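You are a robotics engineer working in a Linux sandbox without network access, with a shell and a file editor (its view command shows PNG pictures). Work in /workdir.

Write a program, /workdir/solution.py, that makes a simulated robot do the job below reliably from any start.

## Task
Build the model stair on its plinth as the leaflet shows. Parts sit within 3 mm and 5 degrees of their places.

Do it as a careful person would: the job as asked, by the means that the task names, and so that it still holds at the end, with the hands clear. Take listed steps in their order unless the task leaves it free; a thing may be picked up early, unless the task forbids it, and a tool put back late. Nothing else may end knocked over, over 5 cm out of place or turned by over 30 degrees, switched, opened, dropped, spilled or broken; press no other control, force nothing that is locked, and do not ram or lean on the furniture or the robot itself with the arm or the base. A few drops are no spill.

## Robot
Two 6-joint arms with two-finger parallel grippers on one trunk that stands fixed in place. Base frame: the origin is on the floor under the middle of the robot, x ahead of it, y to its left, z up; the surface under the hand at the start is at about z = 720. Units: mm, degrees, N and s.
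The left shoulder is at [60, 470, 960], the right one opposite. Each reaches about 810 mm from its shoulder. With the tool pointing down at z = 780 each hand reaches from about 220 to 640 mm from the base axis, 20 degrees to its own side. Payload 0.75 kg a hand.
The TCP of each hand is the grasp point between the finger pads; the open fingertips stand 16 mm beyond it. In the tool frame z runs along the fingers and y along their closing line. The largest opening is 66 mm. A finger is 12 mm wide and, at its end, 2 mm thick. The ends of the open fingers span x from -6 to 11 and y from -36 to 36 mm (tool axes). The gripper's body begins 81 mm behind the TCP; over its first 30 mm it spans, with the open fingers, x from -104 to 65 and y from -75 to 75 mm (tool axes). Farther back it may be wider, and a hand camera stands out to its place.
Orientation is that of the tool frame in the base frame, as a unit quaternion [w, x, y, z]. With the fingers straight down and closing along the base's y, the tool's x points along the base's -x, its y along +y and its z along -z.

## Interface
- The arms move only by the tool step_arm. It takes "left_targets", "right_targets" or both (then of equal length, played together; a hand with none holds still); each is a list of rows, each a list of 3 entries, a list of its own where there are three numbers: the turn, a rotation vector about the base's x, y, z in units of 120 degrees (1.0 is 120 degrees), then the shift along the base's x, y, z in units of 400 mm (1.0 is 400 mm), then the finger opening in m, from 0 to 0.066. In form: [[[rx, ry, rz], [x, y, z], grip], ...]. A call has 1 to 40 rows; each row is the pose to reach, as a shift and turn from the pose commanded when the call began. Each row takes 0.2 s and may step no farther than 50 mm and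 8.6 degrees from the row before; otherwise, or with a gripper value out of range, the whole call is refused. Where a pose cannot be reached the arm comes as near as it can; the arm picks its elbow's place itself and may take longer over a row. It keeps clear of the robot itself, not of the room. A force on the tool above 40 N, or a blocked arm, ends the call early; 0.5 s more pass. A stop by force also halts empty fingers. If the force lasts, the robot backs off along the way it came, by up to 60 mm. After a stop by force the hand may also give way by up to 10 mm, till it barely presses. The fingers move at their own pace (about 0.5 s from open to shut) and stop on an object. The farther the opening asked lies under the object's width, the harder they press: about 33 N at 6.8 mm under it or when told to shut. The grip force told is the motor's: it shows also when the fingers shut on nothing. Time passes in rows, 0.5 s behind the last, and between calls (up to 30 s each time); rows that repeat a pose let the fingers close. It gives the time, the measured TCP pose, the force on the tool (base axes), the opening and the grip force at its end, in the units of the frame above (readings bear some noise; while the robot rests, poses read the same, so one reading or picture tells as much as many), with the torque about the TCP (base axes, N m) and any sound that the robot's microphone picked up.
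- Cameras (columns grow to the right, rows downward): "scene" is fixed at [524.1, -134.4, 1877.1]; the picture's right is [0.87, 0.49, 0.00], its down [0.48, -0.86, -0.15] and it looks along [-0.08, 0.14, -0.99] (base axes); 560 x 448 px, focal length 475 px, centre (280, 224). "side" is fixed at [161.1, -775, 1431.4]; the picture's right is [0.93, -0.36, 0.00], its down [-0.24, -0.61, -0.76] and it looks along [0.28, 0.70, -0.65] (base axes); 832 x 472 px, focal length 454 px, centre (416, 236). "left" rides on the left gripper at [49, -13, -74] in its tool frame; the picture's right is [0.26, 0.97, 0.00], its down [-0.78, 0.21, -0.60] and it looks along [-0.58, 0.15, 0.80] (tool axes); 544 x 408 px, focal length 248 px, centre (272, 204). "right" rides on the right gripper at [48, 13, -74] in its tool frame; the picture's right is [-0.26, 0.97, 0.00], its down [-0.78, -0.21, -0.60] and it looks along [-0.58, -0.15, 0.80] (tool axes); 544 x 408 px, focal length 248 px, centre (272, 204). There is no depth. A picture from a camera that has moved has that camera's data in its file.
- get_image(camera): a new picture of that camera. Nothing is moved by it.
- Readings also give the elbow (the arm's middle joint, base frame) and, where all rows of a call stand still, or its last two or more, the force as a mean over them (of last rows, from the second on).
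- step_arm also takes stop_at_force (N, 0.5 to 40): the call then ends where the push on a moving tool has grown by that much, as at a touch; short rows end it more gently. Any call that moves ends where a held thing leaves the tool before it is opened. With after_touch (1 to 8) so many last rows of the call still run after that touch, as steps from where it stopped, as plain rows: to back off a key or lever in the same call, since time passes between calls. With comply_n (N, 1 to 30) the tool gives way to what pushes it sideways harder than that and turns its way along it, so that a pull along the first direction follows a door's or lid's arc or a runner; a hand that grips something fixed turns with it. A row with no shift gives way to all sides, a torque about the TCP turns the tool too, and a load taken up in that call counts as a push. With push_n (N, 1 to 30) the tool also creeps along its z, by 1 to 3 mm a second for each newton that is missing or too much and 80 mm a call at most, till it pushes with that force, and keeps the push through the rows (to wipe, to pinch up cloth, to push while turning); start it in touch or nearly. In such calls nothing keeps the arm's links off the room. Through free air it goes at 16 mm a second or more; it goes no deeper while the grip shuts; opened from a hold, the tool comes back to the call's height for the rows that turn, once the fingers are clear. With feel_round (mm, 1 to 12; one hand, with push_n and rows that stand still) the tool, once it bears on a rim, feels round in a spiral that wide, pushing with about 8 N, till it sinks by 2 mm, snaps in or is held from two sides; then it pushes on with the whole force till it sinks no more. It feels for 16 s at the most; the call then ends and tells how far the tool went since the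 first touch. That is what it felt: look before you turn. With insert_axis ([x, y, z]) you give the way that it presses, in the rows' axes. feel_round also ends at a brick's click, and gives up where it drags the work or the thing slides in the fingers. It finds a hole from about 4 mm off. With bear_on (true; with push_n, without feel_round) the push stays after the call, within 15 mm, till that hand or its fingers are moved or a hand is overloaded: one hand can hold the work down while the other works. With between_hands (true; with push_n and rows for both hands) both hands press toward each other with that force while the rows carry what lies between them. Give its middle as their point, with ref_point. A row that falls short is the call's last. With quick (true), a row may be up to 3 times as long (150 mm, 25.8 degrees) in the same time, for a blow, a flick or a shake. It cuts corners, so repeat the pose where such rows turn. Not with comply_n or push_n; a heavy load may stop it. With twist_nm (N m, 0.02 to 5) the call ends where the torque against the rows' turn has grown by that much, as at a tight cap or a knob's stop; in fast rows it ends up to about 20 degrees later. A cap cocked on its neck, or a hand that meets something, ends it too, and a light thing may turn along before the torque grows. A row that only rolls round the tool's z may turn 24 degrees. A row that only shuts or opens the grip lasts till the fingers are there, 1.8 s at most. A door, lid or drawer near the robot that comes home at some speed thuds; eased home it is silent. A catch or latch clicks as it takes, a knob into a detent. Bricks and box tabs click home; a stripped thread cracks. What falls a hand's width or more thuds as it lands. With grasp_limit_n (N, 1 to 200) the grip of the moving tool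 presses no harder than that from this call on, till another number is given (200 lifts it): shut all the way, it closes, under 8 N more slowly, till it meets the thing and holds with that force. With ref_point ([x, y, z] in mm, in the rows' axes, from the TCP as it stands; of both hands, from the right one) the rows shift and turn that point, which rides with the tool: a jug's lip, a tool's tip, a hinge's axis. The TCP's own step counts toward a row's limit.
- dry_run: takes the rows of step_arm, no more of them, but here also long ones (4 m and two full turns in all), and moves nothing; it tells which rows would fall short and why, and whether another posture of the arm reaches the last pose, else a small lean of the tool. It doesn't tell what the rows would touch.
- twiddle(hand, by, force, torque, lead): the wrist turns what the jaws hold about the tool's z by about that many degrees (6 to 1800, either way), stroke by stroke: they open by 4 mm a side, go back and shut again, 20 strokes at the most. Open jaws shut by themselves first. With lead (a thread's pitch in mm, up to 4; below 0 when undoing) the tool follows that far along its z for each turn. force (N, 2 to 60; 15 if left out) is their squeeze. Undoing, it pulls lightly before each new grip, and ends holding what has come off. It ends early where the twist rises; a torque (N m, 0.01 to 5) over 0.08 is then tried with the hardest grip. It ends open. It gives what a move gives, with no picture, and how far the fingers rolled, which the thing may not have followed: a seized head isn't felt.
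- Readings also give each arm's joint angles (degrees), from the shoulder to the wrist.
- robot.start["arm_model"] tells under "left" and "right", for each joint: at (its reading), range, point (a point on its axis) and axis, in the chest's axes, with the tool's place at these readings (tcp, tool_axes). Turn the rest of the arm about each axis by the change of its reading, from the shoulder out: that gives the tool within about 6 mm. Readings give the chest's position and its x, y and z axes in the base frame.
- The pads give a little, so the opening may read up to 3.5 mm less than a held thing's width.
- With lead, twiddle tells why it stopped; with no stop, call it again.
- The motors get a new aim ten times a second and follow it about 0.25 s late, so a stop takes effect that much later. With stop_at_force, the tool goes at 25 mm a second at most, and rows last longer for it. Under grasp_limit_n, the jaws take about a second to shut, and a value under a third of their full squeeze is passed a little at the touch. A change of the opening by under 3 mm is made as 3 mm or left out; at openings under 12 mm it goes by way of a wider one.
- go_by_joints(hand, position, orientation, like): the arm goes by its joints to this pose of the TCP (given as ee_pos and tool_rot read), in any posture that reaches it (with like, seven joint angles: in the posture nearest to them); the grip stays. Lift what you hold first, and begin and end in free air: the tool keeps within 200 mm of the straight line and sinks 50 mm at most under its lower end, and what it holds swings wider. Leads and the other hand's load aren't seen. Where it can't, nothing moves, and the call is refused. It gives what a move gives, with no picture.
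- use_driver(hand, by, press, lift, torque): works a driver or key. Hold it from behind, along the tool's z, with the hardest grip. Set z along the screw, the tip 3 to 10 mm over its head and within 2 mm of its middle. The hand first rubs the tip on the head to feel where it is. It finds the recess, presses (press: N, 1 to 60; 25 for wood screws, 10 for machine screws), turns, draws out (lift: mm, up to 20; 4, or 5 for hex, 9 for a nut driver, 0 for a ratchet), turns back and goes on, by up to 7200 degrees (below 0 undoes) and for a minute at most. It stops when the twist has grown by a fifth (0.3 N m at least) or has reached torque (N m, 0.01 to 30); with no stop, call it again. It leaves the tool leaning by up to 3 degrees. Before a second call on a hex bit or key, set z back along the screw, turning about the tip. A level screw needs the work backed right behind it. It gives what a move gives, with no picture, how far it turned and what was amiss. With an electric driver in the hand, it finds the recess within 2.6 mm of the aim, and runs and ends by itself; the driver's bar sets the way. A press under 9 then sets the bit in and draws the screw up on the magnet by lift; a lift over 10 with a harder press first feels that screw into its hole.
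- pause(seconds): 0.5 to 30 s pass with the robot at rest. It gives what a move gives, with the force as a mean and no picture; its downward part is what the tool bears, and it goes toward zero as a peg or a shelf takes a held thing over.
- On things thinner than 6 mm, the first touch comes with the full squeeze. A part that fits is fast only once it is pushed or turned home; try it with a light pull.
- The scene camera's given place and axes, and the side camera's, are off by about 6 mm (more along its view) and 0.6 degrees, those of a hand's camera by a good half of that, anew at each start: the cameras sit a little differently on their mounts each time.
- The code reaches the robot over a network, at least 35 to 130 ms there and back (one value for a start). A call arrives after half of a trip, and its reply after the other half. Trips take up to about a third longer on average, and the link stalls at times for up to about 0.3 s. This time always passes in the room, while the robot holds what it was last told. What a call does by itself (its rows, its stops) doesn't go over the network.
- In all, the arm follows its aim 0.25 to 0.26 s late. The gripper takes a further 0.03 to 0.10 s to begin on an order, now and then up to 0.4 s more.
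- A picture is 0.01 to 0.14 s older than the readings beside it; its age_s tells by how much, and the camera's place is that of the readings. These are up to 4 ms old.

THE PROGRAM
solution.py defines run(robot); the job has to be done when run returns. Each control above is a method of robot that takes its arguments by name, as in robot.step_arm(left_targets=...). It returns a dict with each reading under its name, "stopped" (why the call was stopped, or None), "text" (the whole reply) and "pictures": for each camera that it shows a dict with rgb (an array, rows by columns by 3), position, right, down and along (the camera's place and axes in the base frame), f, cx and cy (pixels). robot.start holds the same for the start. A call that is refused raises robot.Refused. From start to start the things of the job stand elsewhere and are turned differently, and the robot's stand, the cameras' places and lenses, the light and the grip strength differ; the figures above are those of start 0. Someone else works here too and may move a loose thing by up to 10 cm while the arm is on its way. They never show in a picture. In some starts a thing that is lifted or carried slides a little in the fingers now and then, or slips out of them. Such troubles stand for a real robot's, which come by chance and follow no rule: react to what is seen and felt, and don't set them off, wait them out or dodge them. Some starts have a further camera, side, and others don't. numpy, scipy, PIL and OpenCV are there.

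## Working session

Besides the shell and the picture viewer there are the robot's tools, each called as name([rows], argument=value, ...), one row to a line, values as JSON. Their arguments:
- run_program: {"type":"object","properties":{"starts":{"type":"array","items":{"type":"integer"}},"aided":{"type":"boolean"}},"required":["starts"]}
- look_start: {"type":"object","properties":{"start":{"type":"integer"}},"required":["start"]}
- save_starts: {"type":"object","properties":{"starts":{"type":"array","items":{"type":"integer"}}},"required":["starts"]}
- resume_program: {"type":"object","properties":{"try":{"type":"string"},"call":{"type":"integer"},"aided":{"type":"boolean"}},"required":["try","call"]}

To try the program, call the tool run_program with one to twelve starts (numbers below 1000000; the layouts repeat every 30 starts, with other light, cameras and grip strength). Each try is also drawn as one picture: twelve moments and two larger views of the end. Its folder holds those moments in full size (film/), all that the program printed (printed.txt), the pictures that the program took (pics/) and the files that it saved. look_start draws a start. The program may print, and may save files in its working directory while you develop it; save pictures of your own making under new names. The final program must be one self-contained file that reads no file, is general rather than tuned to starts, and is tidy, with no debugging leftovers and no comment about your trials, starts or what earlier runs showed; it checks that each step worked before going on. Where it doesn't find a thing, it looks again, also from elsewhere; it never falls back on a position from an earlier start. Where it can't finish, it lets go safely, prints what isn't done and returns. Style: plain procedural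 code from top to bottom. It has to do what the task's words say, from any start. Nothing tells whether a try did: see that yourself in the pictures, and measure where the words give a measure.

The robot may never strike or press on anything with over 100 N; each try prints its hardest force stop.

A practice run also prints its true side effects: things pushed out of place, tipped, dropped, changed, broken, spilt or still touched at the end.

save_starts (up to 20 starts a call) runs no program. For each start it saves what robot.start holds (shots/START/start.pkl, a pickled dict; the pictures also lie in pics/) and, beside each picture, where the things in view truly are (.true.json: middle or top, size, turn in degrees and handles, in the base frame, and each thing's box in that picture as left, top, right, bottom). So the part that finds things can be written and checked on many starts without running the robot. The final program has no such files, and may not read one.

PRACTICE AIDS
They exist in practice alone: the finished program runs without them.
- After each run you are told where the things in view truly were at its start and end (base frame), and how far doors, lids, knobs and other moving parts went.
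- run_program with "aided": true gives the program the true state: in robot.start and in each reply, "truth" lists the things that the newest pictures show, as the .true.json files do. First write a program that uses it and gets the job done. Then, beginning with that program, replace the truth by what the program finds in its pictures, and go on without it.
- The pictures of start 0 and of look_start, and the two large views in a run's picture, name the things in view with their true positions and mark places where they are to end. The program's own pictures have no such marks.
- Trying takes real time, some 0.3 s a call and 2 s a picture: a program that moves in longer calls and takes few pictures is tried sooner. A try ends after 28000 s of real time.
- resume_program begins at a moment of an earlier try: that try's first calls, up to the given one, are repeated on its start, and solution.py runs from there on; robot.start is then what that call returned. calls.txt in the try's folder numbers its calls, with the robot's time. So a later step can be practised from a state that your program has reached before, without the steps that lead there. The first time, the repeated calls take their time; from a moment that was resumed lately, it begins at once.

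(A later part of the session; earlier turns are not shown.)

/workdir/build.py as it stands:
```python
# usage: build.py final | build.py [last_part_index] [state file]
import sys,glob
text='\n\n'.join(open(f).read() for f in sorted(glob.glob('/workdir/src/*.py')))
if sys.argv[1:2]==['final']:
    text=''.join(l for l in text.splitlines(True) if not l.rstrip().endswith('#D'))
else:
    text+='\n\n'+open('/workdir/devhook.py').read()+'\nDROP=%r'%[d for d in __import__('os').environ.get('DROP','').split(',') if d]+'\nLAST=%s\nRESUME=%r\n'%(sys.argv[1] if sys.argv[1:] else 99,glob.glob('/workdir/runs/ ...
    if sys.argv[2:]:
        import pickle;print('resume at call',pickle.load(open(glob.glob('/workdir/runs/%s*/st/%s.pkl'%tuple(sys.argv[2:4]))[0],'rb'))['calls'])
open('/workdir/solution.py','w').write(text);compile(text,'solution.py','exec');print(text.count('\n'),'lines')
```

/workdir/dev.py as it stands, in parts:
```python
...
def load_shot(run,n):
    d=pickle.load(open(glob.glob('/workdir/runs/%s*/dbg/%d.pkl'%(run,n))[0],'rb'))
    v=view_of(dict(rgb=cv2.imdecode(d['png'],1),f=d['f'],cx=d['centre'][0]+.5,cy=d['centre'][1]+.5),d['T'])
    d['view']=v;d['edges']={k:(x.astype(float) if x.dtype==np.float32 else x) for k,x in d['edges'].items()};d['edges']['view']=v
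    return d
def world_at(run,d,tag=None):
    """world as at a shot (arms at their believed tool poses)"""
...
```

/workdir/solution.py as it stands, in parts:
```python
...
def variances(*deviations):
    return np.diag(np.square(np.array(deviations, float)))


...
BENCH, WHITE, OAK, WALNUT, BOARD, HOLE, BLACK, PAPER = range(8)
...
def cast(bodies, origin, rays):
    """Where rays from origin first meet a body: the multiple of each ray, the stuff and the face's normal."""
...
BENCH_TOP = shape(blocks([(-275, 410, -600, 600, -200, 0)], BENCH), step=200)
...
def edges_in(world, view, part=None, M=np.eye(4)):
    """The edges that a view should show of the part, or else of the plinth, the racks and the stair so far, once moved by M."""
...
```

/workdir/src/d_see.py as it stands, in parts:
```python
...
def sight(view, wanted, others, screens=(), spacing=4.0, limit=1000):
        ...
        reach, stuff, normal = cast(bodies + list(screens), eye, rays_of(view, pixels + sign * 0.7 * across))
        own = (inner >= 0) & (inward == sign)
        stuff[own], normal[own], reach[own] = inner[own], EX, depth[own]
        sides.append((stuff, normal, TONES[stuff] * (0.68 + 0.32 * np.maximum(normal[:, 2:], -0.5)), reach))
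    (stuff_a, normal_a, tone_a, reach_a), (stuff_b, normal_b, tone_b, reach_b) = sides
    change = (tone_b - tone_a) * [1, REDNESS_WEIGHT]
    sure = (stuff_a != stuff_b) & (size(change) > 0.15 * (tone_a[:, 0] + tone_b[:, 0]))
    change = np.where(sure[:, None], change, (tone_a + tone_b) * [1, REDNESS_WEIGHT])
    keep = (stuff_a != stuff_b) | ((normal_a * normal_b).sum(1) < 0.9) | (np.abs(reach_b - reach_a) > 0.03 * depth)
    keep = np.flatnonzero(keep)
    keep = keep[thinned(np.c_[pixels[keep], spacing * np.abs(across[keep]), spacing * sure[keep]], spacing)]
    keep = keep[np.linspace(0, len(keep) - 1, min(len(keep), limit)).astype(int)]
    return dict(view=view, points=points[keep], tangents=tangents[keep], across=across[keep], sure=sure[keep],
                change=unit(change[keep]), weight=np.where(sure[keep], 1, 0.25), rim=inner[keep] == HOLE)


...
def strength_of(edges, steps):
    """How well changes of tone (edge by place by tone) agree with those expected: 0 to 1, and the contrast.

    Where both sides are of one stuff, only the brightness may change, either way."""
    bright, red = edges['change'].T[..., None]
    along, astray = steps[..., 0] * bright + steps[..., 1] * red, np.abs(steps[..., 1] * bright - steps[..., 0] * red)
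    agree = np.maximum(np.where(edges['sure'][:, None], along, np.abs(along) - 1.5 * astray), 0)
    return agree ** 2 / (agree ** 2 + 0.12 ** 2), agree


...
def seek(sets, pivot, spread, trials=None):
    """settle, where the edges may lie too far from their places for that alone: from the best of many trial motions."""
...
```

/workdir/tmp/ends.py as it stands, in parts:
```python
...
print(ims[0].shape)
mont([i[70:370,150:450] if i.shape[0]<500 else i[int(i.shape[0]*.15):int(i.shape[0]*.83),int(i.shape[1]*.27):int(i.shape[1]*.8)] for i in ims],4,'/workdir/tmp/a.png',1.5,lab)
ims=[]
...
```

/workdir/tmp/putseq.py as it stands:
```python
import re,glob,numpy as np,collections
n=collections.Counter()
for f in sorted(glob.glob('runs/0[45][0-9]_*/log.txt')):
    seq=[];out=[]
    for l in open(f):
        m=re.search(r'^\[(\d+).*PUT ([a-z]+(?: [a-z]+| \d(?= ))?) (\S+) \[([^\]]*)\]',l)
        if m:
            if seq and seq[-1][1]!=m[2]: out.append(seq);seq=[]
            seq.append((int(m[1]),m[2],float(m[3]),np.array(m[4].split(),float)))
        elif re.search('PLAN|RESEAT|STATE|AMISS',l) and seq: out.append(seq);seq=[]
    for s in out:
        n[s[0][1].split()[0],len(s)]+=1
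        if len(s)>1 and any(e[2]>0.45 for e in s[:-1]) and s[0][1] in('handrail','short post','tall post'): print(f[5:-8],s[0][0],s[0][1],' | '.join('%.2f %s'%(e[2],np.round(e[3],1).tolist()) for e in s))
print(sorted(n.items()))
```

```bash
cd /workdir; sed -e "s/if len(s)>1 and any(e\[2\]>0.45 for e in s\[:-1\]) and s\[0\]\[1\] in('handrail','short post','tall post')/if len(s)>2/" tmp/putseq.py > tmp/putseq2.py; python3 tmp/putseq2.py | cut -c1-220
```

```text
040_start53 1051 upper cap 0.69 [0.5, -0.2, 2.0, -11.4, 0.5, 2.7] | 0.42 [0.0, 0.0, 0.0, 0.0, 0.0, 0.0] | 0.67 [-0.3, 7.2, 0.7, -10.4, 1.4, -4.6]
041_start35 542 tread 4 0.58 [0.4, 2.4, 3.8, -7.6, 0.2, -0.5] | 0.61 [0.6, 3.8, 4.1, -4.9, 0.1, -0.1] | 0.60 [0.5, 2.4, 3.7, -11.4, 0.0, -0.0]
045_start92 865 spindle 3 0.46 [-0.3, -0.1, 0.1, 0.0, 0.0, -0.0] | 0.38 [0.0, 0.0, 0.0, 0.0, 0.0, 0.0] | 0.66 [-0.2, -0.2, 0.1, 0.2, -0.3, -0.0]
046_start119 581 tread 4 0.57 [-0.2, 4.3, 3.7, -9.9, -0.3, 1.8] | 0.79 [-0.4, 6.2, 3.9, -4.1, 0.6, 0.7] | 0.62 [2.1, 6.6, 0.4, -12.6, -1.2, 0.7]
049_start144 1057 spindle 1 0.07 [0.0, 0.0, 0.0, 0.0, 0.0, 0.0] | 0.03 [0.0, 0.0, 0.0, 0.0, 0.0, 0.0] | 0.07 [0.0, 0.0, 0.0, 0.0, 0.0, 0.0]
049_start144 1068 tread 1 0.00 [0.0, 0.0, 0.0, 0.0, 0.0, 0.0] | 0.62 [-1.5, 3.4, 2.1, -5.7, -1.5, 0.7] | 0.67 [-2.4, 5.6, 4.0, -10.2, -0.0, -0.7]
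049_start144 1244 spindle 2 0.54 [14.2, -12.0, -0.8, -0.0, -0.1, -3.8] | 0.45 [-8.7, 40.6, -1.8, 0.2, -2.0, -0.4] | 0.07 [0.0, 0.0, 0.0, 0.0, 0.0, 0.0]
049_start144 1495 tread 2 0.00 [0.0, 0.0, 0.0, 0.0, 0.0, 0.0] | 0.75 [1.2, 2.6, 3.1, -1.8, 2.6, -3.3] | 0.50 [1.4, 2.2, 2.6, -1.4, 2.2, -1.9]
049_start148 814 tread 1 0.00 [0.0, 0.0, 0.0, 0.0, 0.0, 0.0] | 0.72 [1.3, 0.6, 1.4, -0.3, 2.1, -0.1] | 0.77 [0.3, 2.0, 4.0, -1.3, 3.5, -1.0]
049_start148 1130 spindle 1 0.55 [7.0, -1.3, 0.2, -0.3, -1.3, 0.2] | 0.06 [0.0, 0.0, 0.0, 0.0, 0.0, 0.0] | 0.36 [0.0, 0.0, 0.0, 0.0, 0.0, 0.0]
049_start148 1138 tread 2 0.00 [0.0, 0.0, 0.0, 0.0, 0.0, 0.0] | 0.77 [-0.5, 4.4, 4.4, -8.2, 0.4, -1.1] | 0.58 [0.0, 4.4, 3.5, -2.0, 0.3, -0.9]
049_start148 1302 spindle 1 0.00 [0.0, 0.0, 0.0, 0.0, 0.0, 0.0] | 0.42 [0.0, 0.0, 0.0, 0.0, 0.0, 0.0] | 0.50 [18.5, -8.5, -0.7, 2.9, 14.2, -0.8]
049_start148 1367 spindle 1 0.13 [0.0, 0.0, 0.0, 0.0, 0.0, 0.0] | 0.12 [0.0, 0.0, 0.0, 0.0, 0.0, 0.0] | 0.12 [0.0, 0.0, 0.0, 0.0, 0.0, 0.0]
049_start148 1691 spindle 4 0.08 [0.0, 0.0, 0.0, 0.0, 0.0, 0.0] | 0.42 [0.0, 0.0, 0.0, 0.0, 0.0, 0.0] | 0.05 [0.0, 0.0, 0.0, 0.0, 0.0, 0.0]
049_start148 1699 tread 4 0.00 [0.0, 0.0, 0.0, 0.0, 0.0, 0.0] | 0.13 [0.0, 0.0, 0.0, 0.0, 0.0, 0.0] | 0.08 [0.0, 0.0, 0.0, 0.0, 0.0, 0.0]
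049_start148 1704 tall post 0.00 [0.0, 0.0, 0.0, 0.0, 0.0, 0.0] | 0.65 [8.3, -5.5, 0.1, 6.0, 3.3, 1.1] | 0.58 [7.2, -7.1, 1.1, 3.0, 3.7, 1.3]
049_start148 1733 spindle 1 0.00 [0.0, 0.0, 0.0, 0.0, 0.0, 0.0] | 0.36 [0.0, 0.0, 0.0, 0.0, 0.0, 0.0] | 0.78 [-3.3, 3.3, -0.6, -2.1, -4.4, -0.1]
049_start148 1769 spindle 1 0.74 [3.3, 3.9, -0.9, -3.6, 3.6, 1.9] | 1.00 [0.4, 2.7, 0.3, -1.9, -0.7, -0.0] | 0.78 [2.9, 3.8, -1.6, -0.8, 1.3, 0.0]
049_start148 1803 spindle 1 0.70 [1.9, 3.9, -0.6, -2.1, 1.5, 0.1] | 0.96 [0.2, 2.8, 0.5, -2.2, -0.8, -0.0] | 0.79 [1.7, 3.6, -1.3, -0.7, 0.4, 0.0]
049_start148 1902 tread 3 0.00 [0.0, 0.0, 0.0, 0.0, 0.0, 0.0] | 0.72 [-11.3, 2.1, 6.8, 0.1, -1.0, -0.9] | 0.61 [-10.3, 3.5, 7.3, -2.0, -0.1, -0.9]
049_start148 1970 tread 3 0.58 [0.2, -1.4, 7.5, 0.9, 0.2, -0.1] | 0.44 [-0.4, -0.5, 4.4, -0.9, -3.8, -0.5] | 0.67 [-0.2, -0.3, 8.3, -0.5, -0.6, -0.2]
049_start148 2002 tread 3 0.26 [0.0, 0.0, 0.0, 0.0, 0.0, 0.0] | 0.52 [5.1, -0.6, 4.8, -0.8, -1.3, 1.5] | 0.58 [0.7, 0.4, 4.3, -1.3, -0.9, -0.3]
049_start148 2038 tread 3 0.50 [-1.0, 1.4, 6.1, -3.4, -1.7, -0.7] | 0.52 [0.0, 0.4, 4.4, 0.2, -3.7, -0.1] | 0.60 [-0.7, 3.5, 8.4, -4.5, 0.6, -0.7]
049_start148 2044 spindle 1 0.00 [0.0, 0.0, 0.0, 0.0, 0.0, 0.0] | 1.14 [1.1, 2.5, -0.5, -2.5, 1.3, 0.0] | 0.73 [-1.6, 0.9, -0.2, -0.8, -1.5, 0.0]
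049_start148 2099 tread 3 0.47 [-0.8, -0.0, 5.9, -1.6, -3.4, 0.2] | 0.47 [0.1, -0.2, 4.1, 0.5, -4.0, 0.5] | 0.56 [-0.3, 0.6, 7.3, 0.8, -0.8, -0.1]
049_start148 2146 tread 3 0.55 [-0.2, 0.4, 4.6, -0.7, -3.8, -0.1] | 0.50 [-9.6, 10.3, 11.6, -1.5, 0.4, -0.0] | 0.80 [-0.2, 0.1, 7.6, 0.8, -0.6, -0.1]
049_start148 2154 spindle 1 0.00 [0.0, 0.0, 0.0, 0.0, 0.0, 0.0] | 0.91 [-1.2, 3.3, 1.0, -3.6, -1.0, 0.0] | 0.83 [-0.9, 3.6, 0.1, -1.4, -2.2, -0.1]
049_start148 2294 tread 3 0.57 [-0.1, 3.0, 8.0, -2.8, 0.0, -0.5] | 0.48 [-0.6, 0.9, 4.5, 0.1, -4.0, 0.4] | 0.75 [0.1, 1.9, 7.6, -0.3, -0.2, -1.2]
049_start148 2330 tread 3 0.58 [-0.2, -1.4, 7.9, 1.1, 0.3, -0.2] | 0.50 [-11.6, 2.2, 9.8, 0.4, -1.1, 1.0] | 0.58 [0.5, 1.6, 1.9, 1.0, -1.8, -1.0]
049_start148 2337 spindle 1 0.00 [0.0, 0.0, 0.0, 0.0, 0.0, 0.0] | 1.13 [4.3, 3.1, -0.7, -3.7, 3.9, -0.2] | 0.74 [0.5, -0.2, -0.1, 0.5, 0.9, -0.0]
049_start148 2563 bored string 0.00 [0.0, 0.0, 0.0, 0.0, 0.0, 0.0] | 0.33 [0.0, 0.0, 0.0, 0.0, 0.0, 0.0] | 0.28 [0.0, 0.0, 0.0, 0.0, 0.0, 0.0]
049_start148 2568 riser 3 0.00 [0.0, 0.0, 0.0, 0.0, 0.0, 0.0] | 0.01 [0.0, 0.0, 0.0, 0.0, 0.0, 0.0] | 0.06 [0.0, 0.0, 0.0, 0.0, 0.0, 0.0]
049_start148 2573 tread 4 0.00 [0.0, 0.0, 0.0, 0.0, 0.0, 0.0] | 0.65 [0.4, 7.3, 3.9, -8.2, -0.2, -5.9] | 0.54 [1.4, 7.2, 2.3, -3.9, -1.2, -4.9]
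053_start151 60 bored string 0.00 [0.0, 0.0, 0.0, 0.0, 0.0, 0.0] | 0.92 [3.0, 0.0, 0.4, -0.1, 3.1, 0.1] | 0.82 [3.4, 0.3, 0.0, -0.1, 3.3, 0.1]
055_start164 1110 handrail 0.59 [-1.3, -1.4, -1.0, -4.7, -2.5, 4.6] | 0.50 [-0.1, -0.6, -1.8, -4.6, 0.1, 0.2] | 0.56 [-1.7, 0.1, 0.3, 0.2, 0.9, 0.9]
055_start164 1117 short post 0.00 [0.0, 0.0, 0.0, 0.0, 0.0, 0.0] | 0.22 [0.0, 0.0, 0.0, 0.0, 0.0, 0.0] | 0.61 [8.8, -7.6, 7.0, 7.3, 4.1, 1.9]
055_start164 1174 spindle 2 0.00 [0.0, 0.0, 0.0, 0.0, 0.0, 0.0] | 0.24 [0.0, 0.0, 0.0, 0.0, 0.0, 0.0] | 0.63 [5.7, 5.1, 4.4, 0.5, 3.4, 2.1]
055_start164 1179 handrail 0.00 [0.0, -0.0, -0.0, 0.0, 0.0, 0.0] | 0.51 [-9.7, -0.5, -0.1, -1.0, 1.2, 4.8] | 0.06 [0.0, -0.0, -0.0, 0.0, 0.0, 0.0]
055_start167 573 tread 4 0.62 [-0.2, 2.6, 3.2, -12.2, -0.0, 1.5] | 0.62 [-1.2, 2.8, 3.2, -11.4, 0.5, 1.3] | 0.78 [-0.6, 2.6, 3.7, -6.5, -0.2, 1.3]
059_start188 508 tread 4 0.61 [0.0, 1.7, 3.7, -7.7, -0.2, 0.9] | 0.58 [0.6, 2.9, 3.7, -6.0, 0.2, 1.1] | 0.59 [0.3, 2.0, 3.6, -12.0, 0.2, 1.0]
[(('bored', 1), 63), (('bored', 2), 3), (('bored', 3), 2), (('handrail', 1), 59), (('handrail', 2), 2), (('handrail', 3), 2), (('lower', 1), 55), (('lower', 2), 3), (('plain', 1), 63), (('plain', 2), 4), (('riser', 1), 2
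```

```bash
cd /workdir; rm -rf old/v13_src_backup; cat > tmp/e1.py <<'EOF'
import sys; sys.path.insert(0,'/workdir/tmp'); from ed import *
sub('d',"""    keep = (stuff_a != stuff_b) | ((normal_a * normal_b)""","""    beyond = (np.maximum(reach_a, reach_b) > 1e5) & (cast([(BENCH_TOP, np.eye(4))], eye, points - eye)[0] > 1e5)
    keep = (stuff_a != stuff_b) | ((normal_a * normal_b)""")
sub('d',"""weight=np.where(sure[keep], 1, 0.25), rim=inner[keep] == HOLE)""","""weight=np.where(sure[keep], 1, 0.25), rim=inner[keep] == HOLE, beyond=beyond[keep])""")
sub('d',"""    Where both sides are of one stuff, only the brightness may change, either way.\"\"\"""","""    Where both sides look alike, the brightness may change either way; against the room beyond the bench, the colour too.\"\"\"""")
sub('d',"""    agree = np.maximum(np.where(edges['sure'][:, None], along, np.abs(along) - 1.5 * astray), 0)
""","""    either = np.abs(along) + np.where(edges['beyond'], 0.7, -1.5)[:, None] * astray
    agree = np.maximum(np.where(edges['sure'][:, None], along, either), 0)
""")
EOF
python3 tmp/e1.py; diff src/d_see.py old/v13/d_see.py; cat > tmp/t1.py <<'EOF'
import sys;sys.path.insert(0,'/workdir')
from dev import *
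run='059_start183'
for n in (508,509,511,513):
    d=load_shot(run,n);w=world_at(run,d);v=d['view'];v['arm']=w['arms'][d['who']]
    for k in (13,14):
        p=w['parts'][k];p['T']=p['place'];p['holder']=None
        e=edges_in(w,v,p)
        if len(e['points']): print(n,p['name'],e['beyond'].mean().round(2),seek([e],e['points'].mean(0),variances(.65,.65,1,.7,.7,.7))[::2])
EOF
OMP_NUM_THREADS=1 python3 tmp/t1.py; python3 build.py; awk 'length>130' solution.py | grep -v '#D' | head -3
```

```text
73d72
<     beyond = (np.maximum(reach_a, reach_b) > 1e5) & (cast([(BENCH_TOP, np.eye(4))], eye, points - eye)[0] > 1e5)
79c78
<                 change=unit(change[keep]), weight=np.where(sure[keep], 1, 0.25), rim=inner[keep] == HOLE, beyond=beyond[keep])
---
>                 change=unit(change[keep]), weight=np.where(sure[keep], 1, 0.25), rim=inner[keep] == HOLE)
89c88
<     Where both sides look alike, the brightness may change either way; against the room beyond the bench, the colour too."""
---
>     Where both sides are of one stuff, only the brightness may change, either way."""
92,93c91
<     either = np.abs(along) + np.where(edges['beyond'], 0.7, -1.5)[:, None] * astray
<     agree = np.maximum(np.where(edges['sure'][:, None], along, either), 0)
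---
>     agree = np.maximum(np.where(edges['sure'][:, None], along, np.abs(along) - 1.5 * astray), 0)
508 spindle 2 0.57 (array([ 0.09,  0.29,  0.11,  0.16, -0.03,  0.  ]), np.float64(0.7773608806588732))
508 spindle 3 0.71 (array([-0.01, -0.01, -0.03,  0.02, -0.01, -0.  ]), np.float64(0.02314467993236907))
509 spindle 2 0.0 (array([ 0.04, -0.07,  0.02,  0.02,  0.06, -0.  ]), np.float64(0.6373294697111554))
509 spindle 3 0.03 (array([ 0.02, -0.07, -0.03, -0.  , -0.01, -0.  ]), np.float64(0.01654811575136038))
511 spindle 2 0.13 (array([ 0.03,  0.06,  0.09, -0.02,  0.09,  0.  ]), np.float64(0.49717074107836984))
511 spindle 3 0.44 (array([-0.06, -0.03, -0.02, -0.09,  0.16, -0.  ]), np.float64(0.1641130897363177))
513 spindle 2 0.75 (array([-0.02,  0.12, -0.01,  0.19,  0.03,  0.  ]), np.float64(1.0353485765690091))
513 spindle 3 0.88 (array([ 0.01,  0.06, -0.  ,  0.02, -0.  ,  0.  ]), np.float64(0.010872299668392689))
2268 lines
            if np.abs(q).max()<5000: cv2.circle(im,(int(q[0]*16),int(q[1]*16)),14 if su else 9,((0,255,0) if su else (0,200,255)) if gg>.3 else (255,0,255) if su else (255,150,0),-1,cv2.LINE_AA,4)
        pickle.dump(dict(png=cv2.imencode('.jpg',view['rgb'],[cv2.IMWRITE_JPEG_QUALITY,96,cv2.IMWRITE_JPEG_SAMPLING_FACTOR,cv2.IMWRITE_JPEG_SAMPLING_FACTOR_444])[1],f=view['f'],centre=view['centre'],T=view['T'],M=M,name=name,who=who,q=quality,
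            edges={k:(v.astype(np.float32) if v.dtype==float else v) for k,v in edges.items() if k!='view'}),open('dbg/%d.pkl'%n,'wb'))
```

run_program(starts=[210,211,212,213,214,215,216,217,218,219,220,221])

```text
start 210: the program ran to its end; ended at 2831 s after 1824 calls; force stops 0; side effects: none; picture: runs/060_start210/film.png
truly, at the start (base frame, mm): plain string middle [515.0, -260.0, 790.0], turned -90.0 degrees; bored string middle [575.0, -260.0, 790.0], turned -90.0 degrees; riser middle [515.0, 372.0, 739.0], turned -90.0 degrees; tread middle [340.0, 444.0, 732.0], turned -86.0 degrees; spindle middle [405.0, -185.0, 786.0], turned -90.0 degrees; riser middle [515.0, 334.0, 739.0], turned -90.0 degrees; tread middle [345.0, 366.0, 732.0], turned -84.0 degrees; spindle middle [405.0, -225.0, 786.0], turned -90.0 degrees; riser middle [515.0, 296.0, 739.0], turned -90.0 degrees; tread middle [350.0, 278.0, 732.0], turned -103.0 degrees; spindle middle [405.0, -265.0, 786.0], turned -90.0 degrees; riser middle [515.0, 258.0, 739.0], turned -90.0 degrees; tread middle [352.0, 190.0, 732.0], turned -90.0 degrees; spindle middle [405.0, -305.0, 786.0], turned -90.0 degrees; handrail middle [357.0, -18.0, 728.0], turned -74.0 degrees; short newel post middle [357.0, -380.0, 804.0], turned -90.0 degrees
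truly, at the end (base frame, mm): plain string middle [473.0, 49.0, 796.0], turned -90.0 degrees; bored string middle [557.0, 49.0, 796.0], turned -90.0 degrees; riser middle [515.0, -2.0, 839.0], turned -90.0 degrees; tread middle [515.0, -15.0, 858.0], turned -91.0 degrees; spindle middle [557.0, 117.0, 814.0], turned -32.0 degrees; riser middle [515.0, 42.0, 809.0], turned -90.0 degrees; tread middle [515.0, 74.0, 798.0], turned -90.0 degrees; spindle middle [557.0, 73.0, 844.0], turned 34.0 degrees; riser middle [515.0, 86.0, 779.0], turned -90.0 degrees; tread middle [515.0, 29.0, 828.0], turned -89.0 degrees; spindle middle [557.0, 29.0, 874.0], turned 9.0 degrees; riser middle [515.0, 131.0, 749.0], turned -90.0 degrees; tread middle [515.0, 117.0, 768.0], turned -90.0 degrees; spindle middle [557.0, -15.0, 904.0], turned -148.0 degrees; handrail middle [557.0, 51.0, 923.0], turned -90.0 degrees; short newel post middle [557.0, 158.0, 804.0], turned -90.0 degrees
The stair is built.

start 211: the program ran to its end; ended at 1614 s after 875 calls; force stops 0; side effects: none; picture: runs/060_start211/film.png
truly, at the start (base frame, mm): plain string middle [515.0, -260.0, 790.0], turned -90.0 degrees; bored string middle [575.0, -260.0, 790.0], turned -90.0 degrees; riser middle [515.0, 372.0, 739.0], turned -90.0 degrees; tread middle [352.0, 443.0, 732.0], turned -90.0 degrees; spindle middle [405.0, -185.0, 786.0], turned -90.0 degrees; riser middle [515.0, 334.0, 739.0], turned -90.0 degrees; tread middle [347.0, 353.0, 732.0], turned -83.0 degrees; spindle middle [405.0, -225.0, 786.0], turned -90.0 degrees; riser middle [515.0, 296.0, 739.0], turned -90.0 degrees; tread middle [356.0, 273.0, 732.0], turned -88.0 degrees; spindle middle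 [405.0, -265.0, 786.0], turned -90.0 degrees; riser middle [515.0, 258.0, 739.0], turned -90.0 degrees; tread middle [352.0, 191.0, 732.0], turned -90.0 degrees; spindle middle [405.0, -305.0, 786.0], turned -90.0 degrees; handrail middle [408.0, 10.0, 728.0], turned -93.0 degrees; short newel post middle [357.0, -380.0, 804.0], turned -90.0 degrees
truly, at the end (base frame, mm): plain string middle [473.0, 49.0, 797.0], turned -90.0 degrees; bored string middle [557.0, 49.0, 796.0], turned -90.0 degrees; riser middle [515.0, -1.0, 839.0], turned -90.0 degrees; tread middle [515.0, -14.0, 858.0], turned -90.0 degrees; spindle middle [557.0, 117.0, 814.0], turned -32.0 degrees; riser middle [515.0, 43.0, 809.0], turned 90.0 degrees; tread middle [515.0, 30.0, 828.0], turned -90.0 degrees; spindle middle [557.0, 74.0, 844.0], turned -10.0 degrees; riser middle [515.0, 87.0, 779.0], turned -90.0 degrees; tread middle [515.0, 74.0, 798.0], turned -90.0 degrees; spindle middle [557.0, 30.0, 874.0], turned 9.0 degrees; riser middle [515.0, 131.0, 749.0], turned -90.0 degrees; tread middle [515.0, 117.0, 768.0], turned -90.0 degrees; spindle middle [557.0, -14.0, 904.0], turned 170.0 degrees; handrail middle [557.0, 51.0, 923.0], turned -90.0 degrees; short newel post middle [557.0, 158.0, 804.0], turned -90.0 degrees
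The stair is built.

start 212: the program ran to its end; ended at 1728 s after 907 calls; force stops 0; side effects: none; picture: runs/060_start212/film.png
truly, at the start (base frame, mm): plain string middle [465.0, -360.0, 790.0], turned -90.0 degrees; bored string middle [525.0, -360.0, 790.0], turned -90.0 degrees; riser middle [465.0, 272.0, 739.0], turned -90.0 degrees; tread middle [316.0, 328.0, 732.0], turned -90.0 degrees; spindle middle [355.0, -285.0, 786.0], turned -90.0 degrees; riser middle [465.0, 234.0, 739.0], turned -90.0 degrees; tread middle [311.0, 250.0, 732.0], turned -92.0 degrees; spindle middle [355.0, -325.0, 786.0], turned -90.0 degrees; riser middle [465.0, 196.0, 739.0], turned -90.0 degrees; tread middle [302.0, 175.0, 732.0], turned -90.0 degrees; spindle middle [355.0, -365.0, 786.0], turned -90.0 degrees; riser middle [465.0, 158.0, 739.0], turned -90.0 degrees; tread middle [302.0, 96.0, 732.0], turned -85.0 degrees; spindle middle [355.0, -405.0, 786.0], turned -90.0 degrees; handrail middle [353.0, -115.0, 728.0], turned -95.0 degrees; short newel post middle [307.0, -480.0, 804.0], turned -90.0 degrees
truly, at the end (base frame, mm): plain string middle [423.0, -51.0, 797.0], turned -90.0 degrees; bored string middle [507.0, -51.0, 796.0], turned -90.0 degrees; riser middle [465.0, -101.0, 839.0], turned 90.0 degrees; tread middle [466.0, 18.0, 768.0], turned -90.0 degrees; spindle middle [507.0, 18.0, 814.0], turned 27.0 degrees; riser middle [465.0, -57.0, 809.0], turned -90.0 degrees; tread middle [465.0, -26.0, 798.0], turned -90.0 degrees; spindle middle [507.0, -26.0, 844.0], turned 91.0 degrees; riser middle [465.0, -13.0, 779.0], turned -90.0 degrees; tread middle [465.0, -71.0, 828.0], turned -90.0 degrees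; spindle middle [507.0, -70.0, 874.0], turned 10.0 degrees; riser middle [465.0, 31.0, 749.0], turned -90.0 degrees; tread middle [465.0, -114.0, 858.0], turned -90.0 degrees; spindle middle [507.0, -114.0, 904.0], turned 170.0 degrees; handrail middle [507.0, -49.0, 923.0], turned -90.0 degrees; short newel post middle [507.0, 58.0, 804.0], turned -90.0 degrees
The stair is built.

start 213: the program ran to its end; ended at 2007 s after 1074 calls; force stops 0; side effects: none; picture: runs/060_start213/film.png
truly, at the start (base frame, mm): plain string middle [615.0, -310.0, 790.0], turned -90.0 degrees; bored string middle [675.0, -310.0, 790.0], turned -90.0 degrees; riser middle [615.0, 322.0, 739.0], turned -90.0 degrees; tread middle [454.0, 394.0, 732.0], turned -85.0 degrees; spindle middle [505.0, -235.0, 786.0], turned -90.0 degrees; riser middle [615.0, 284.0, 739.0], turned -90.0 degrees; tread middle [448.0, 302.0, 732.0], turned -86.0 degrees; spindle middle [505.0, -275.0, 786.0], turned -90.0 degrees; riser middle [615.0, 246.0, 739.0], turned -90.0 degrees; tread middle [439.0, 216.0, 732.0], turned -93.0 degrees; spindle middle [505.0, -315.0, 786.0], turned -90.0 degrees; riser middle [615.0, 208.0, 739.0], turned -90.0 degrees; tread middle [467.0, 137.0, 732.0], turned -90.0 degrees; spindle middle [505.0, -355.0, 786.0], turned -90.0 degrees; handrail middle [528.0, -53.0, 728.0], turned -89.0 degrees; short newel post middle [457.0, -430.0, 804.0], turned -90.0 degrees
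truly, at the end (base frame, mm): plain string middle [573.0, -1.0, 796.0], turned -90.0 degrees; bored string middle [657.0, -1.0, 796.0], turned -90.0 degrees; riser middle [615.0, -51.0, 839.0], turned 90.0 degrees; tread middle [615.0, -64.0, 858.0], turned -90.0 degrees; spindle middle [657.0, 67.0, 814.0], turned 70.0 degrees; riser middle [615.0, -7.0, 809.0], turned 90.0 degrees; tread middle [615.0, -21.0, 828.0], turned -90.0 degrees; spindle middle [657.0, 23.0, 844.0], turned 129.0 degrees; riser middle [615.0, 37.0, 779.0], turned -90.0 degrees; tread middle [615.0, 23.0, 798.0], turned -90.0 degrees; spindle middle [657.0, -21.0, 874.0], turned -11.0 degrees; riser middle [615.0, 81.0, 749.0], turned -90.0 degrees; tread middle [615.0, 68.0, 768.0], turned -90.0 degrees; spindle middle [657.0, -65.0, 904.0], turned -10.0 degrees; handrail middle [657.0, 1.0, 923.0], turned -90.0 degrees; short newel post middle [657.0, 108.0, 804.0], turned 90.0 degrees
The stair is built.

start 214: the program ran to its end; ended at 1736 s after 925 calls; force stops 0; side effects: none; picture: runs/060_start214/film.png
truly, at the start (base frame, mm): plain string middle [565.0, -360.0, 790.0], turned -90.0 degrees; bored string middle [625.0, -360.0, 790.0], turned -90.0 degrees; riser middle [565.0, 272.0, 739.0], turned -90.0 degrees; tread middle [402.0, 342.0, 732.0], turned -90.0 degrees; spindle middle [455.0, -285.0, 786.0], turned -90.0 degrees; riser middle [565.0, 234.0, 739.0], turned -90.0 degrees; tread middle [409.0, 267.0, 732.0], turned -95.0 degrees; spindle middle [455.0, -325.0, 786.0], turned -90.0 degrees; riser middle [565.0, 196.0, 739.0], turned -90.0 degrees; tread middle [407.0, 184.0, 732.0], turned -92.0 degrees; spindle middle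 [455.0, -365.0, 786.0], turned -90.0 degrees; riser middle [565.0, 158.0, 739.0], turned -90.0 degrees; tread middle [413.0, 92.0, 732.0], turned -84.0 degrees; spindle middle [455.0, -405.0, 786.0], turned -90.0 degrees; handrail middle [440.0, -116.0, 728.0], turned -90.0 degrees; short newel post middle [407.0, -480.0, 804.0], turned -90.0 degrees
truly, at the end (base frame, mm): plain string middle [523.0, -51.0, 797.0], turned -90.0 degrees; bored string middle [607.0, -51.0, 796.0], turned -90.0 degrees; riser middle [565.0, -101.0, 839.0], turned 90.0 degrees; tread middle [565.0, -70.0, 828.0], turned -90.0 degrees; riser middle [565.0, -57.0, 809.0], turned 90.0 degrees; tread middle [565.0, -114.0, 858.0], turned -90.0 degrees; spindle middle [607.0, -26.0, 844.0], turned -12.0 degrees; riser middle [565.0, -13.0, 779.0], turned -90.0 degrees; tread middle [566.0, 18.0, 768.0], turned -90.0 degrees; spindle middle [607.0, -70.0, 874.0], turned 10.0 degrees; riser middle [565.0, 31.0, 749.0], turned -90.0 degrees; tread middle [565.0, -26.0, 798.0], turned -90.0 degrees; spindle middle [607.0, -114.0, 904.0], turned -149.0 degrees; handrail middle [607.0, -49.0, 923.0], turned -90.0 degrees; short newel post middle [607.0, 58.0, 804.0], turned 90.0 degrees; newel cap middle [607.0, 58.0, 892.0], turned -90.0 degrees
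The stair is built.

start 215: the program ran to its end; ended at 1867 s after 998 calls; force stops 0; side effects: none; picture: runs/060_start215/film.png
truly, at the start (base frame, mm): plain string middle [465.0, -410.0, 790.0], turned -90.0 degrees; bored string middle [525.0, -410.0, 790.0], turned -90.0 degrees; riser middle [465.0, 222.0, 739.0], turned -90.0 degrees; tread middle [299.0, 291.0, 732.0], turned -93.0 degrees; spindle middle [355.0, -335.0, 786.0], turned -90.0 degrees; riser middle [465.0, 184.0, 739.0], turned -90.0 degrees; tread middle [292.0, 198.0, 732.0], turned -95.0 degrees; spindle middle [355.0, -375.0, 786.0], turned -90.0 degrees; riser middle [465.0, 146.0, 739.0], turned -90.0 degrees; tread middle [289.0, 121.0, 732.0], turned -90.0 degrees; spindle middle [355.0, -415.0, 786.0], turned -90.0 degrees; riser middle [465.0, 108.0, 739.0], turned -90.0 degrees; tread middle [307.0, 52.0, 732.0], turned -91.0 degrees; spindle middle [355.0, -455.0, 786.0], turned -90.0 degrees; handrail middle [312.0, -189.0, 728.0], turned -91.0 degrees; short newel post middle [307.0, -530.0, 804.0], turned -90.0 degrees
truly, at the end (base frame, mm): plain string middle [423.0, -101.0, 797.0], turned -90.0 degrees; bored string middle [507.0, -101.0, 796.0], turned -90.0 degrees; riser middle [465.0, -151.0, 839.0], turned 90.0 degrees; tread middle [465.0, -33.0, 768.0], turned -90.0 degrees; spindle middle [507.0, -32.0, 814.0], turned 92.0 degrees; riser middle [465.0, -107.0, 809.0], turned 90.0 degrees; tread middle [465.0, -121.0, 828.0], turned -90.0 degrees; spindle middle [507.0, -76.0, 844.0], turned 91.0 degrees; riser middle [465.0, -63.0, 779.0], turned -90.0 degrees; tread middle [465.0, -165.0, 858.0], turned -90.0 degrees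; spindle middle [507.0, -121.0, 874.0], turned 11.0 degrees; riser middle [465.0, -19.0, 749.0], turned -90.0 degrees; tread middle [465.0, -76.0, 798.0], turned -90.0 degrees; spindle middle [508.0, -165.0, 904.0], turned -8.0 degrees; handrail middle [507.0, -99.0, 923.0], turned -90.0 degrees; short newel post middle [507.0, 8.0, 804.0], turned -90.0 degrees
The stair is built.

start 216: the program ran to its end; ended at 1732 s after 896 calls; force stops 0; side effects: none; picture: runs/060_start216/film.png
truly, at the start (base frame, mm): plain string middle [465.0, -210.0, 790.0], turned -90.0 degrees; bored string middle [525.0, -210.0, 790.0], turned -90.0 degrees; riser middle [465.0, 422.0, 739.0], turned -90.0 degrees; tread middle [301.0, 487.0, 732.0], turned -82.0 degrees; spindle middle [355.0, -135.0, 786.0], turned -90.0 degrees; riser middle [465.0, 384.0, 739.0], turned -90.0 degrees; tread middle [306.0, 395.0, 732.0], turned -93.0 degrees; spindle middle [355.0, -175.0, 786.0], turned -90.0 degrees; riser middle [465.0, 346.0, 739.0], turned -90.0 degrees; tread middle [299.0, 317.0, 732.0], turned -92.0 degrees; spindle middle [355.0, -215.0, 786.0], turned -90.0 degrees; riser middle [465.0, 308.0, 739.0], turned -90.0 degrees; tread middle [301.0, 240.0, 732.0], turned -87.0 degrees; spindle middle [355.0, -255.0, 786.0], turned -90.0 degrees; handrail middle [344.0, 36.0, 728.0], turned -92.0 degrees; short newel post middle [307.0, -330.0, 804.0], turned -90.0 degrees
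truly, at the end (base frame, mm): plain string middle [423.0, 99.0, 796.0], turned -90.0 degrees; bored string middle [507.0, 99.0, 796.0], turned -90.0 degrees; riser middle [465.0, 49.0, 839.0], turned -90.0 degrees; tread middle [466.0, 167.0, 768.0], turned -91.0 degrees; spindle middle [507.0, 167.0, 814.0], turned -12.0 degrees; riser middle [465.0, 93.0, 809.0], turned -90.0 degrees; tread middle [466.0, 35.0, 858.0], turned -90.0 degrees; spindle middle [507.0, 123.0, 844.0], turned -52.0 degrees; riser middle [465.0, 137.0, 779.0], turned -90.0 degrees; tread middle [466.0, 123.0, 798.0], turned -90.0 degrees; spindle middle [507.0, 79.0, 874.0], turned 10.0 degrees; riser middle [465.0, 181.0, 749.0], turned -90.0 degrees; tread middle [465.0, 79.0, 828.0], turned -91.0 degrees; spindle middle [507.0, 35.0, 904.0], turned 150.0 degrees; handrail middle [507.0, 100.0, 923.0], turned -90.0 degrees; short newel post middle [507.0, 208.0, 804.0], turned -90.0 degrees
The stair is built.

start 217: the program ran to its end; ended at 2778 s after 1629 calls; force stops 0; side effects: none; picture: runs/060_start217/film.png
truly, at the start (base frame, mm): plain string middle [515.0, -410.0, 790.0], turned -90.0 degrees; bored string middle [575.0, -410.0, 790.0], turned -90.0 degrees; riser middle [515.0, 222.0, 739.0], turned -90.0 degrees; tread middle [338.0, 279.0, 732.0], turned -90.0 degrees; spindle middle [405.0, -335.0, 786.0], turned -90.0 degrees; riser middle [515.0, 184.0, 739.0], turned -90.0 degrees; tread middle [354.0, 200.0, 732.0], turned -87.0 degrees; spindle middle [405.0, -375.0, 786.0], turned -90.0 degrees; riser middle [515.0, 146.0, 739.0], turned -90.0 degrees; tread middle [352.0, 124.0, 732.0], turned -90.0 degrees; spindle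 middle [405.0, -415.0, 786.0], turned -90.0 degrees; riser middle [515.0, 108.0, 739.0], turned -90.0 degrees; tread middle [362.0, 43.0, 732.0], turned -95.0 degrees; spindle middle [405.0, -455.0, 786.0], turned -90.0 degrees; handrail middle [333.0, -194.0, 728.0], turned 62.0 degrees; short newel post middle [357.0, -530.0, 804.0], turned -90.0 degrees
truly, at the end (base frame, mm): plain string middle [473.0, -101.0, 796.0], turned -90.0 degrees; bored string middle [557.0, -101.0, 796.0], turned -90.0 degrees; riser middle [515.0, -151.0, 839.0], turned 90.0 degrees; tread middle [515.0, -165.0, 858.0], turned -91.0 degrees; spindle middle [557.0, -33.0, 814.0], turned 29.0 degrees; riser middle [515.0, -107.0, 809.0], turned 90.0 degrees; tread middle [515.0, -121.0, 828.0], turned -90.0 degrees; spindle middle [557.0, -77.0, 844.0], turned 72.0 degrees; riser middle [515.0, -63.0, 779.0], turned 90.0 degrees; tread middle [515.0, -76.0, 798.0], turned -90.0 degrees; spindle middle [557.0, -121.0, 874.0], turned 11.0 degrees; riser middle [515.0, -19.0, 749.0], turned -90.0 degrees; tread middle [516.0, -32.0, 768.0], turned -90.0 degrees; spindle middle [557.0, -165.0, 904.0], turned -168.0 degrees; handrail middle [557.0, -102.0, 923.0], turned -90.0 degrees; short newel post middle [557.0, 8.0, 804.0], turned -90.0 degrees
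The stair is built.

start 218: the program ran to its end; ended at 1740 s after 954 calls; force stops 0; side effects: none; picture: runs/060_start218/film.png
truly, at the start (base frame, mm): plain string middle [565.0, -310.0, 790.0], turned -90.0 degrees; bored string middle [625.0, -310.0, 790.0], turned -90.0 degrees; riser middle [565.0, 322.0, 739.0], turned -90.0 degrees; tread middle [392.0, 393.0, 732.0], turned -84.0 degrees; spindle middle [455.0, -235.0, 786.0], turned -90.0 degrees; riser middle [565.0, 284.0, 739.0], turned -90.0 degrees; tread middle [406.0, 296.0, 732.0], turned -91.0 degrees; spindle middle [455.0, -275.0, 786.0], turned -90.0 degrees; riser middle [565.0, 246.0, 739.0], turned -90.0 degrees; tread middle [413.0, 216.0, 732.0], turned -84.0 degrees; spindle middle [455.0, -315.0, 786.0], turned -90.0 degrees; riser middle [565.0, 208.0, 739.0], turned -90.0 degrees; tread middle [402.0, 140.0, 732.0], turned -90.0 degrees; spindle middle [455.0, -355.0, 786.0], turned -90.0 degrees; handrail middle [460.0, -43.0, 728.0], turned -92.0 degrees; short newel post middle [407.0, -430.0, 804.0], turned -90.0 degrees
truly, at the end (base frame, mm): plain string middle [523.0, -1.0, 797.0], turned -90.0 degrees; bored string middle [607.0, -1.0, 796.0], turned -90.0 degrees; riser middle [565.0, -51.0, 839.0], turned 90.0 degrees; tread middle [565.0, -65.0, 858.0], turned -91.0 degrees; spindle middle [607.0, 67.0, 814.0], turned 69.0 degrees; riser middle [565.0, -7.0, 809.0], turned -90.0 degrees; tread middle [566.0, 23.0, 798.0], turned -90.0 degrees; spindle middle [607.0, 23.0, 844.0], turned -51.0 degrees; riser middle [565.0, 37.0, 779.0], turned -90.0 degrees; tread middle [565.0, -21.0, 828.0], turned -90.0 degrees; spindle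 middle [607.0, -21.0, 874.0], turned 30.0 degrees; riser middle [565.0, 81.0, 749.0], turned -90.0 degrees; tread middle [566.0, 67.0, 768.0], turned -90.0 degrees; spindle middle [607.0, -65.0, 904.0], turned -149.0 degrees; handrail middle [607.0, 1.0, 923.0], turned -90.0 degrees; short newel post middle [607.0, 108.0, 804.0], turned 90.0 degrees
The stair is built.

start 219: the program ran to its end; ended at 1842 s after 955 calls; force stops 0; side effects: none; picture: runs/060_start219/film.png
truly, at the start (base frame, mm): plain string middle [515.0, -260.0, 790.0], turned -90.0 degrees; bored string middle [575.0, -260.0, 790.0], turned -90.0 degrees; riser middle [515.0, 372.0, 739.0], turned -90.0 degrees; tread middle [352.0, 442.0, 732.0], turned -90.0 degrees; spindle middle [405.0, -185.0, 786.0], turned -90.0 degrees; riser middle [515.0, 334.0, 739.0], turned -90.0 degrees; tread middle [361.0, 352.0, 732.0], turned -86.0 degrees; spindle middle [405.0, -225.0, 786.0], turned -90.0 degrees; riser middle [515.0, 296.0, 739.0], turned -90.0 degrees; tread middle [340.0, 270.0, 732.0], turned -89.0 degrees; spindle middle [405.0, -265.0, 786.0], turned -90.0 degrees; riser middle [515.0, 258.0, 739.0], turned -90.0 degrees; tread middle [352.0, 190.0, 732.0], turned -90.0 degrees; spindle middle [405.0, -305.0, 786.0], turned -90.0 degrees; handrail middle [411.0, -28.0, 728.0], turned 82.0 degrees; short newel post middle [357.0, -380.0, 804.0], turned -90.0 degrees
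truly, at the end (base frame, mm): plain string middle [473.0, 49.0, 797.0], turned -90.0 degrees; bored string middle [557.0, 49.0, 796.0], turned -90.0 degrees; riser middle [515.0, -1.0, 839.0], turned -90.0 degrees; tread middle [515.0, 118.0, 768.0], turned -90.0 degrees; spindle middle [557.0, 117.0, 814.0], turned -51.0 degrees; riser middle [515.0, 43.0, 809.0], turned -90.0 degrees; tread middle [515.0, 73.0, 798.0], turned -90.0 degrees; spindle middle [557.0, 73.0, 844.0], turned -11.0 degrees; riser middle [515.0, 87.0, 779.0], turned 90.0 degrees; tread middle [515.0, -15.0, 858.0], turned -90.0 degrees; spindle middle [557.0, 29.0, 874.0], turned 9.0 degrees; riser middle [515.0, 131.0, 749.0], turned -90.0 degrees; tread middle [515.0, 30.0, 828.0], turned -90.0 degrees; spindle middle [557.0, -15.0, 904.0], turned -89.0 degrees; handrail middle [557.0, 51.0, 923.0], turned -90.0 degrees; short newel post middle [557.0, 158.0, 804.0], turned -90.0 degrees
The stair is built.

start 220: the program ran to its end; ended at 2337 s after 1078 calls; force stops 0; side effects: none; picture: runs/060_start220/film.png
truly, at the start (base frame, mm): plain string middle [565.0, -360.0, 790.0], turned -90.0 degrees; bored string middle [625.0, -360.0, 790.0], turned -90.0 degrees; riser middle [565.0, 272.0, 739.0], turned -90.0 degrees; tread middle [388.0, 333.0, 732.0], turned -90.0 degrees; spindle middle [455.0, -285.0, 786.0], turned -90.0 degrees; riser middle [565.0, 234.0, 739.0], turned -90.0 degrees; tread middle [404.0, 259.0, 732.0], turned -95.0 degrees; spindle middle [455.0, -325.0, 786.0], turned -90.0 degrees; riser middle [565.0, 196.0, 739.0], turned -90.0 degrees; tread middle [395.0, 180.0, 732.0], turned -87.0 degrees; spindle middle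 [455.0, -365.0, 786.0], turned -90.0 degrees; riser middle [565.0, 158.0, 739.0], turned -90.0 degrees; tread middle [393.0, 95.0, 732.0], turned -90.0 degrees; spindle middle [455.0, -405.0, 786.0], turned -90.0 degrees; handrail middle [512.0, -361.0, 728.0], turned 88.0 degrees; short newel post middle [407.0, -480.0, 804.0], turned -90.0 degrees
truly, at the end (base frame, mm): plain string middle [523.0, -51.0, 796.0], turned -90.0 degrees; bored string middle [607.0, -51.0, 796.0], turned -90.0 degrees; riser middle [565.0, -101.0, 839.0], turned 90.0 degrees; tread middle [565.0, -115.0, 858.0], turned -90.0 degrees; spindle middle [607.0, 17.0, 814.0], turned 10.0 degrees; riser middle [565.0, -57.0, 809.0], turned 90.0 degrees; tread middle [565.0, 18.0, 768.0], turned -90.0 degrees; spindle middle [607.0, -27.0, 844.0], turned -70.0 degrees; riser middle [565.0, -13.0, 779.0], turned -90.0 degrees; tread middle [565.0, -70.0, 828.0], turned -90.0 degrees; spindle middle [607.0, -71.0, 874.0], turned 10.0 degrees; riser middle [565.0, 31.0, 749.0], turned -90.0 degrees; tread middle [565.0, -27.0, 798.0], turned -90.0 degrees; spindle middle [607.0, -115.0, 904.0], turned -10.0 degrees; handrail middle [607.0, -50.0, 923.0], turned -90.0 degrees; short newel post middle [607.0, 58.0, 804.0], turned 90.0 degrees
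The stair is built.

start 221: the program ran to its end; ended at 1772 s after 910 calls; force stops 0; side effects: none; picture: runs/060_start221/film.png
truly, at the start (base frame, mm): plain string middle [465.0, -360.0, 790.0], turned -90.0 degrees; bored string middle [525.0, -360.0, 790.0], turned -90.0 degrees; riser middle [465.0, 272.0, 739.0], turned -90.0 degrees; tread middle [305.0, 334.0, 732.0], turned -93.0 degrees; spindle middle [355.0, -285.0, 786.0], turned -90.0 degrees; riser middle [465.0, 234.0, 739.0], turned -90.0 degrees; tread middle [304.0, 253.0, 732.0], turned -88.0 degrees; spindle middle [355.0, -325.0, 786.0], turned -90.0 degrees; riser middle [465.0, 196.0, 739.0], turned -90.0 degrees; tread middle [301.0, 174.0, 732.0], turned -92.0 degrees; spindle middle [355.0, -365.0, 786.0], turned -90.0 degrees; riser middle [465.0, 158.0, 739.0], turned -90.0 degrees; tread middle [302.0, 90.0, 732.0], turned -82.0 degrees; spindle middle [355.0, -405.0, 786.0], turned -90.0 degrees; handrail middle [577.0, 13.0, 728.0], turned 94.0 degrees; short newel post middle [307.0, -480.0, 804.0], turned -90.0 degrees
truly, at the end (base frame, mm): plain string middle [424.0, -51.0, 797.0], turned -90.0 degrees; bored string middle [507.0, -51.0, 796.0], turned -90.0 degrees; riser middle [465.0, -101.0, 839.0], turned 90.0 degrees; tread middle [466.0, 18.0, 768.0], turned -91.0 degrees; spindle middle [507.0, 18.0, 814.0], turned 29.0 degrees; riser middle [465.0, -57.0, 809.0], turned -90.0 degrees; tread middle [466.0, -27.0, 798.0], turned -90.0 degrees; spindle middle [507.0, -27.0, 844.0], turned 50.0 degrees; riser middle [465.0, -13.0, 779.0], turned -90.0 degrees; tread middle [465.0, -114.0, 858.0], turned -90.0 degrees; spindle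 middle [507.0, -71.0, 874.0], turned -10.0 degrees; riser middle [465.0, 31.0, 749.0], turned -90.0 degrees; tread middle [466.0, -71.0, 828.0], turned -91.0 degrees; spindle middle [507.0, -115.0, 904.0], turned 175.0 degrees; handrail middle [507.0, -50.0, 923.0], turned -90.0 degrees; short newel post middle [507.0, 58.0, 804.0], turned -90.0 degrees
The stair is built.
```

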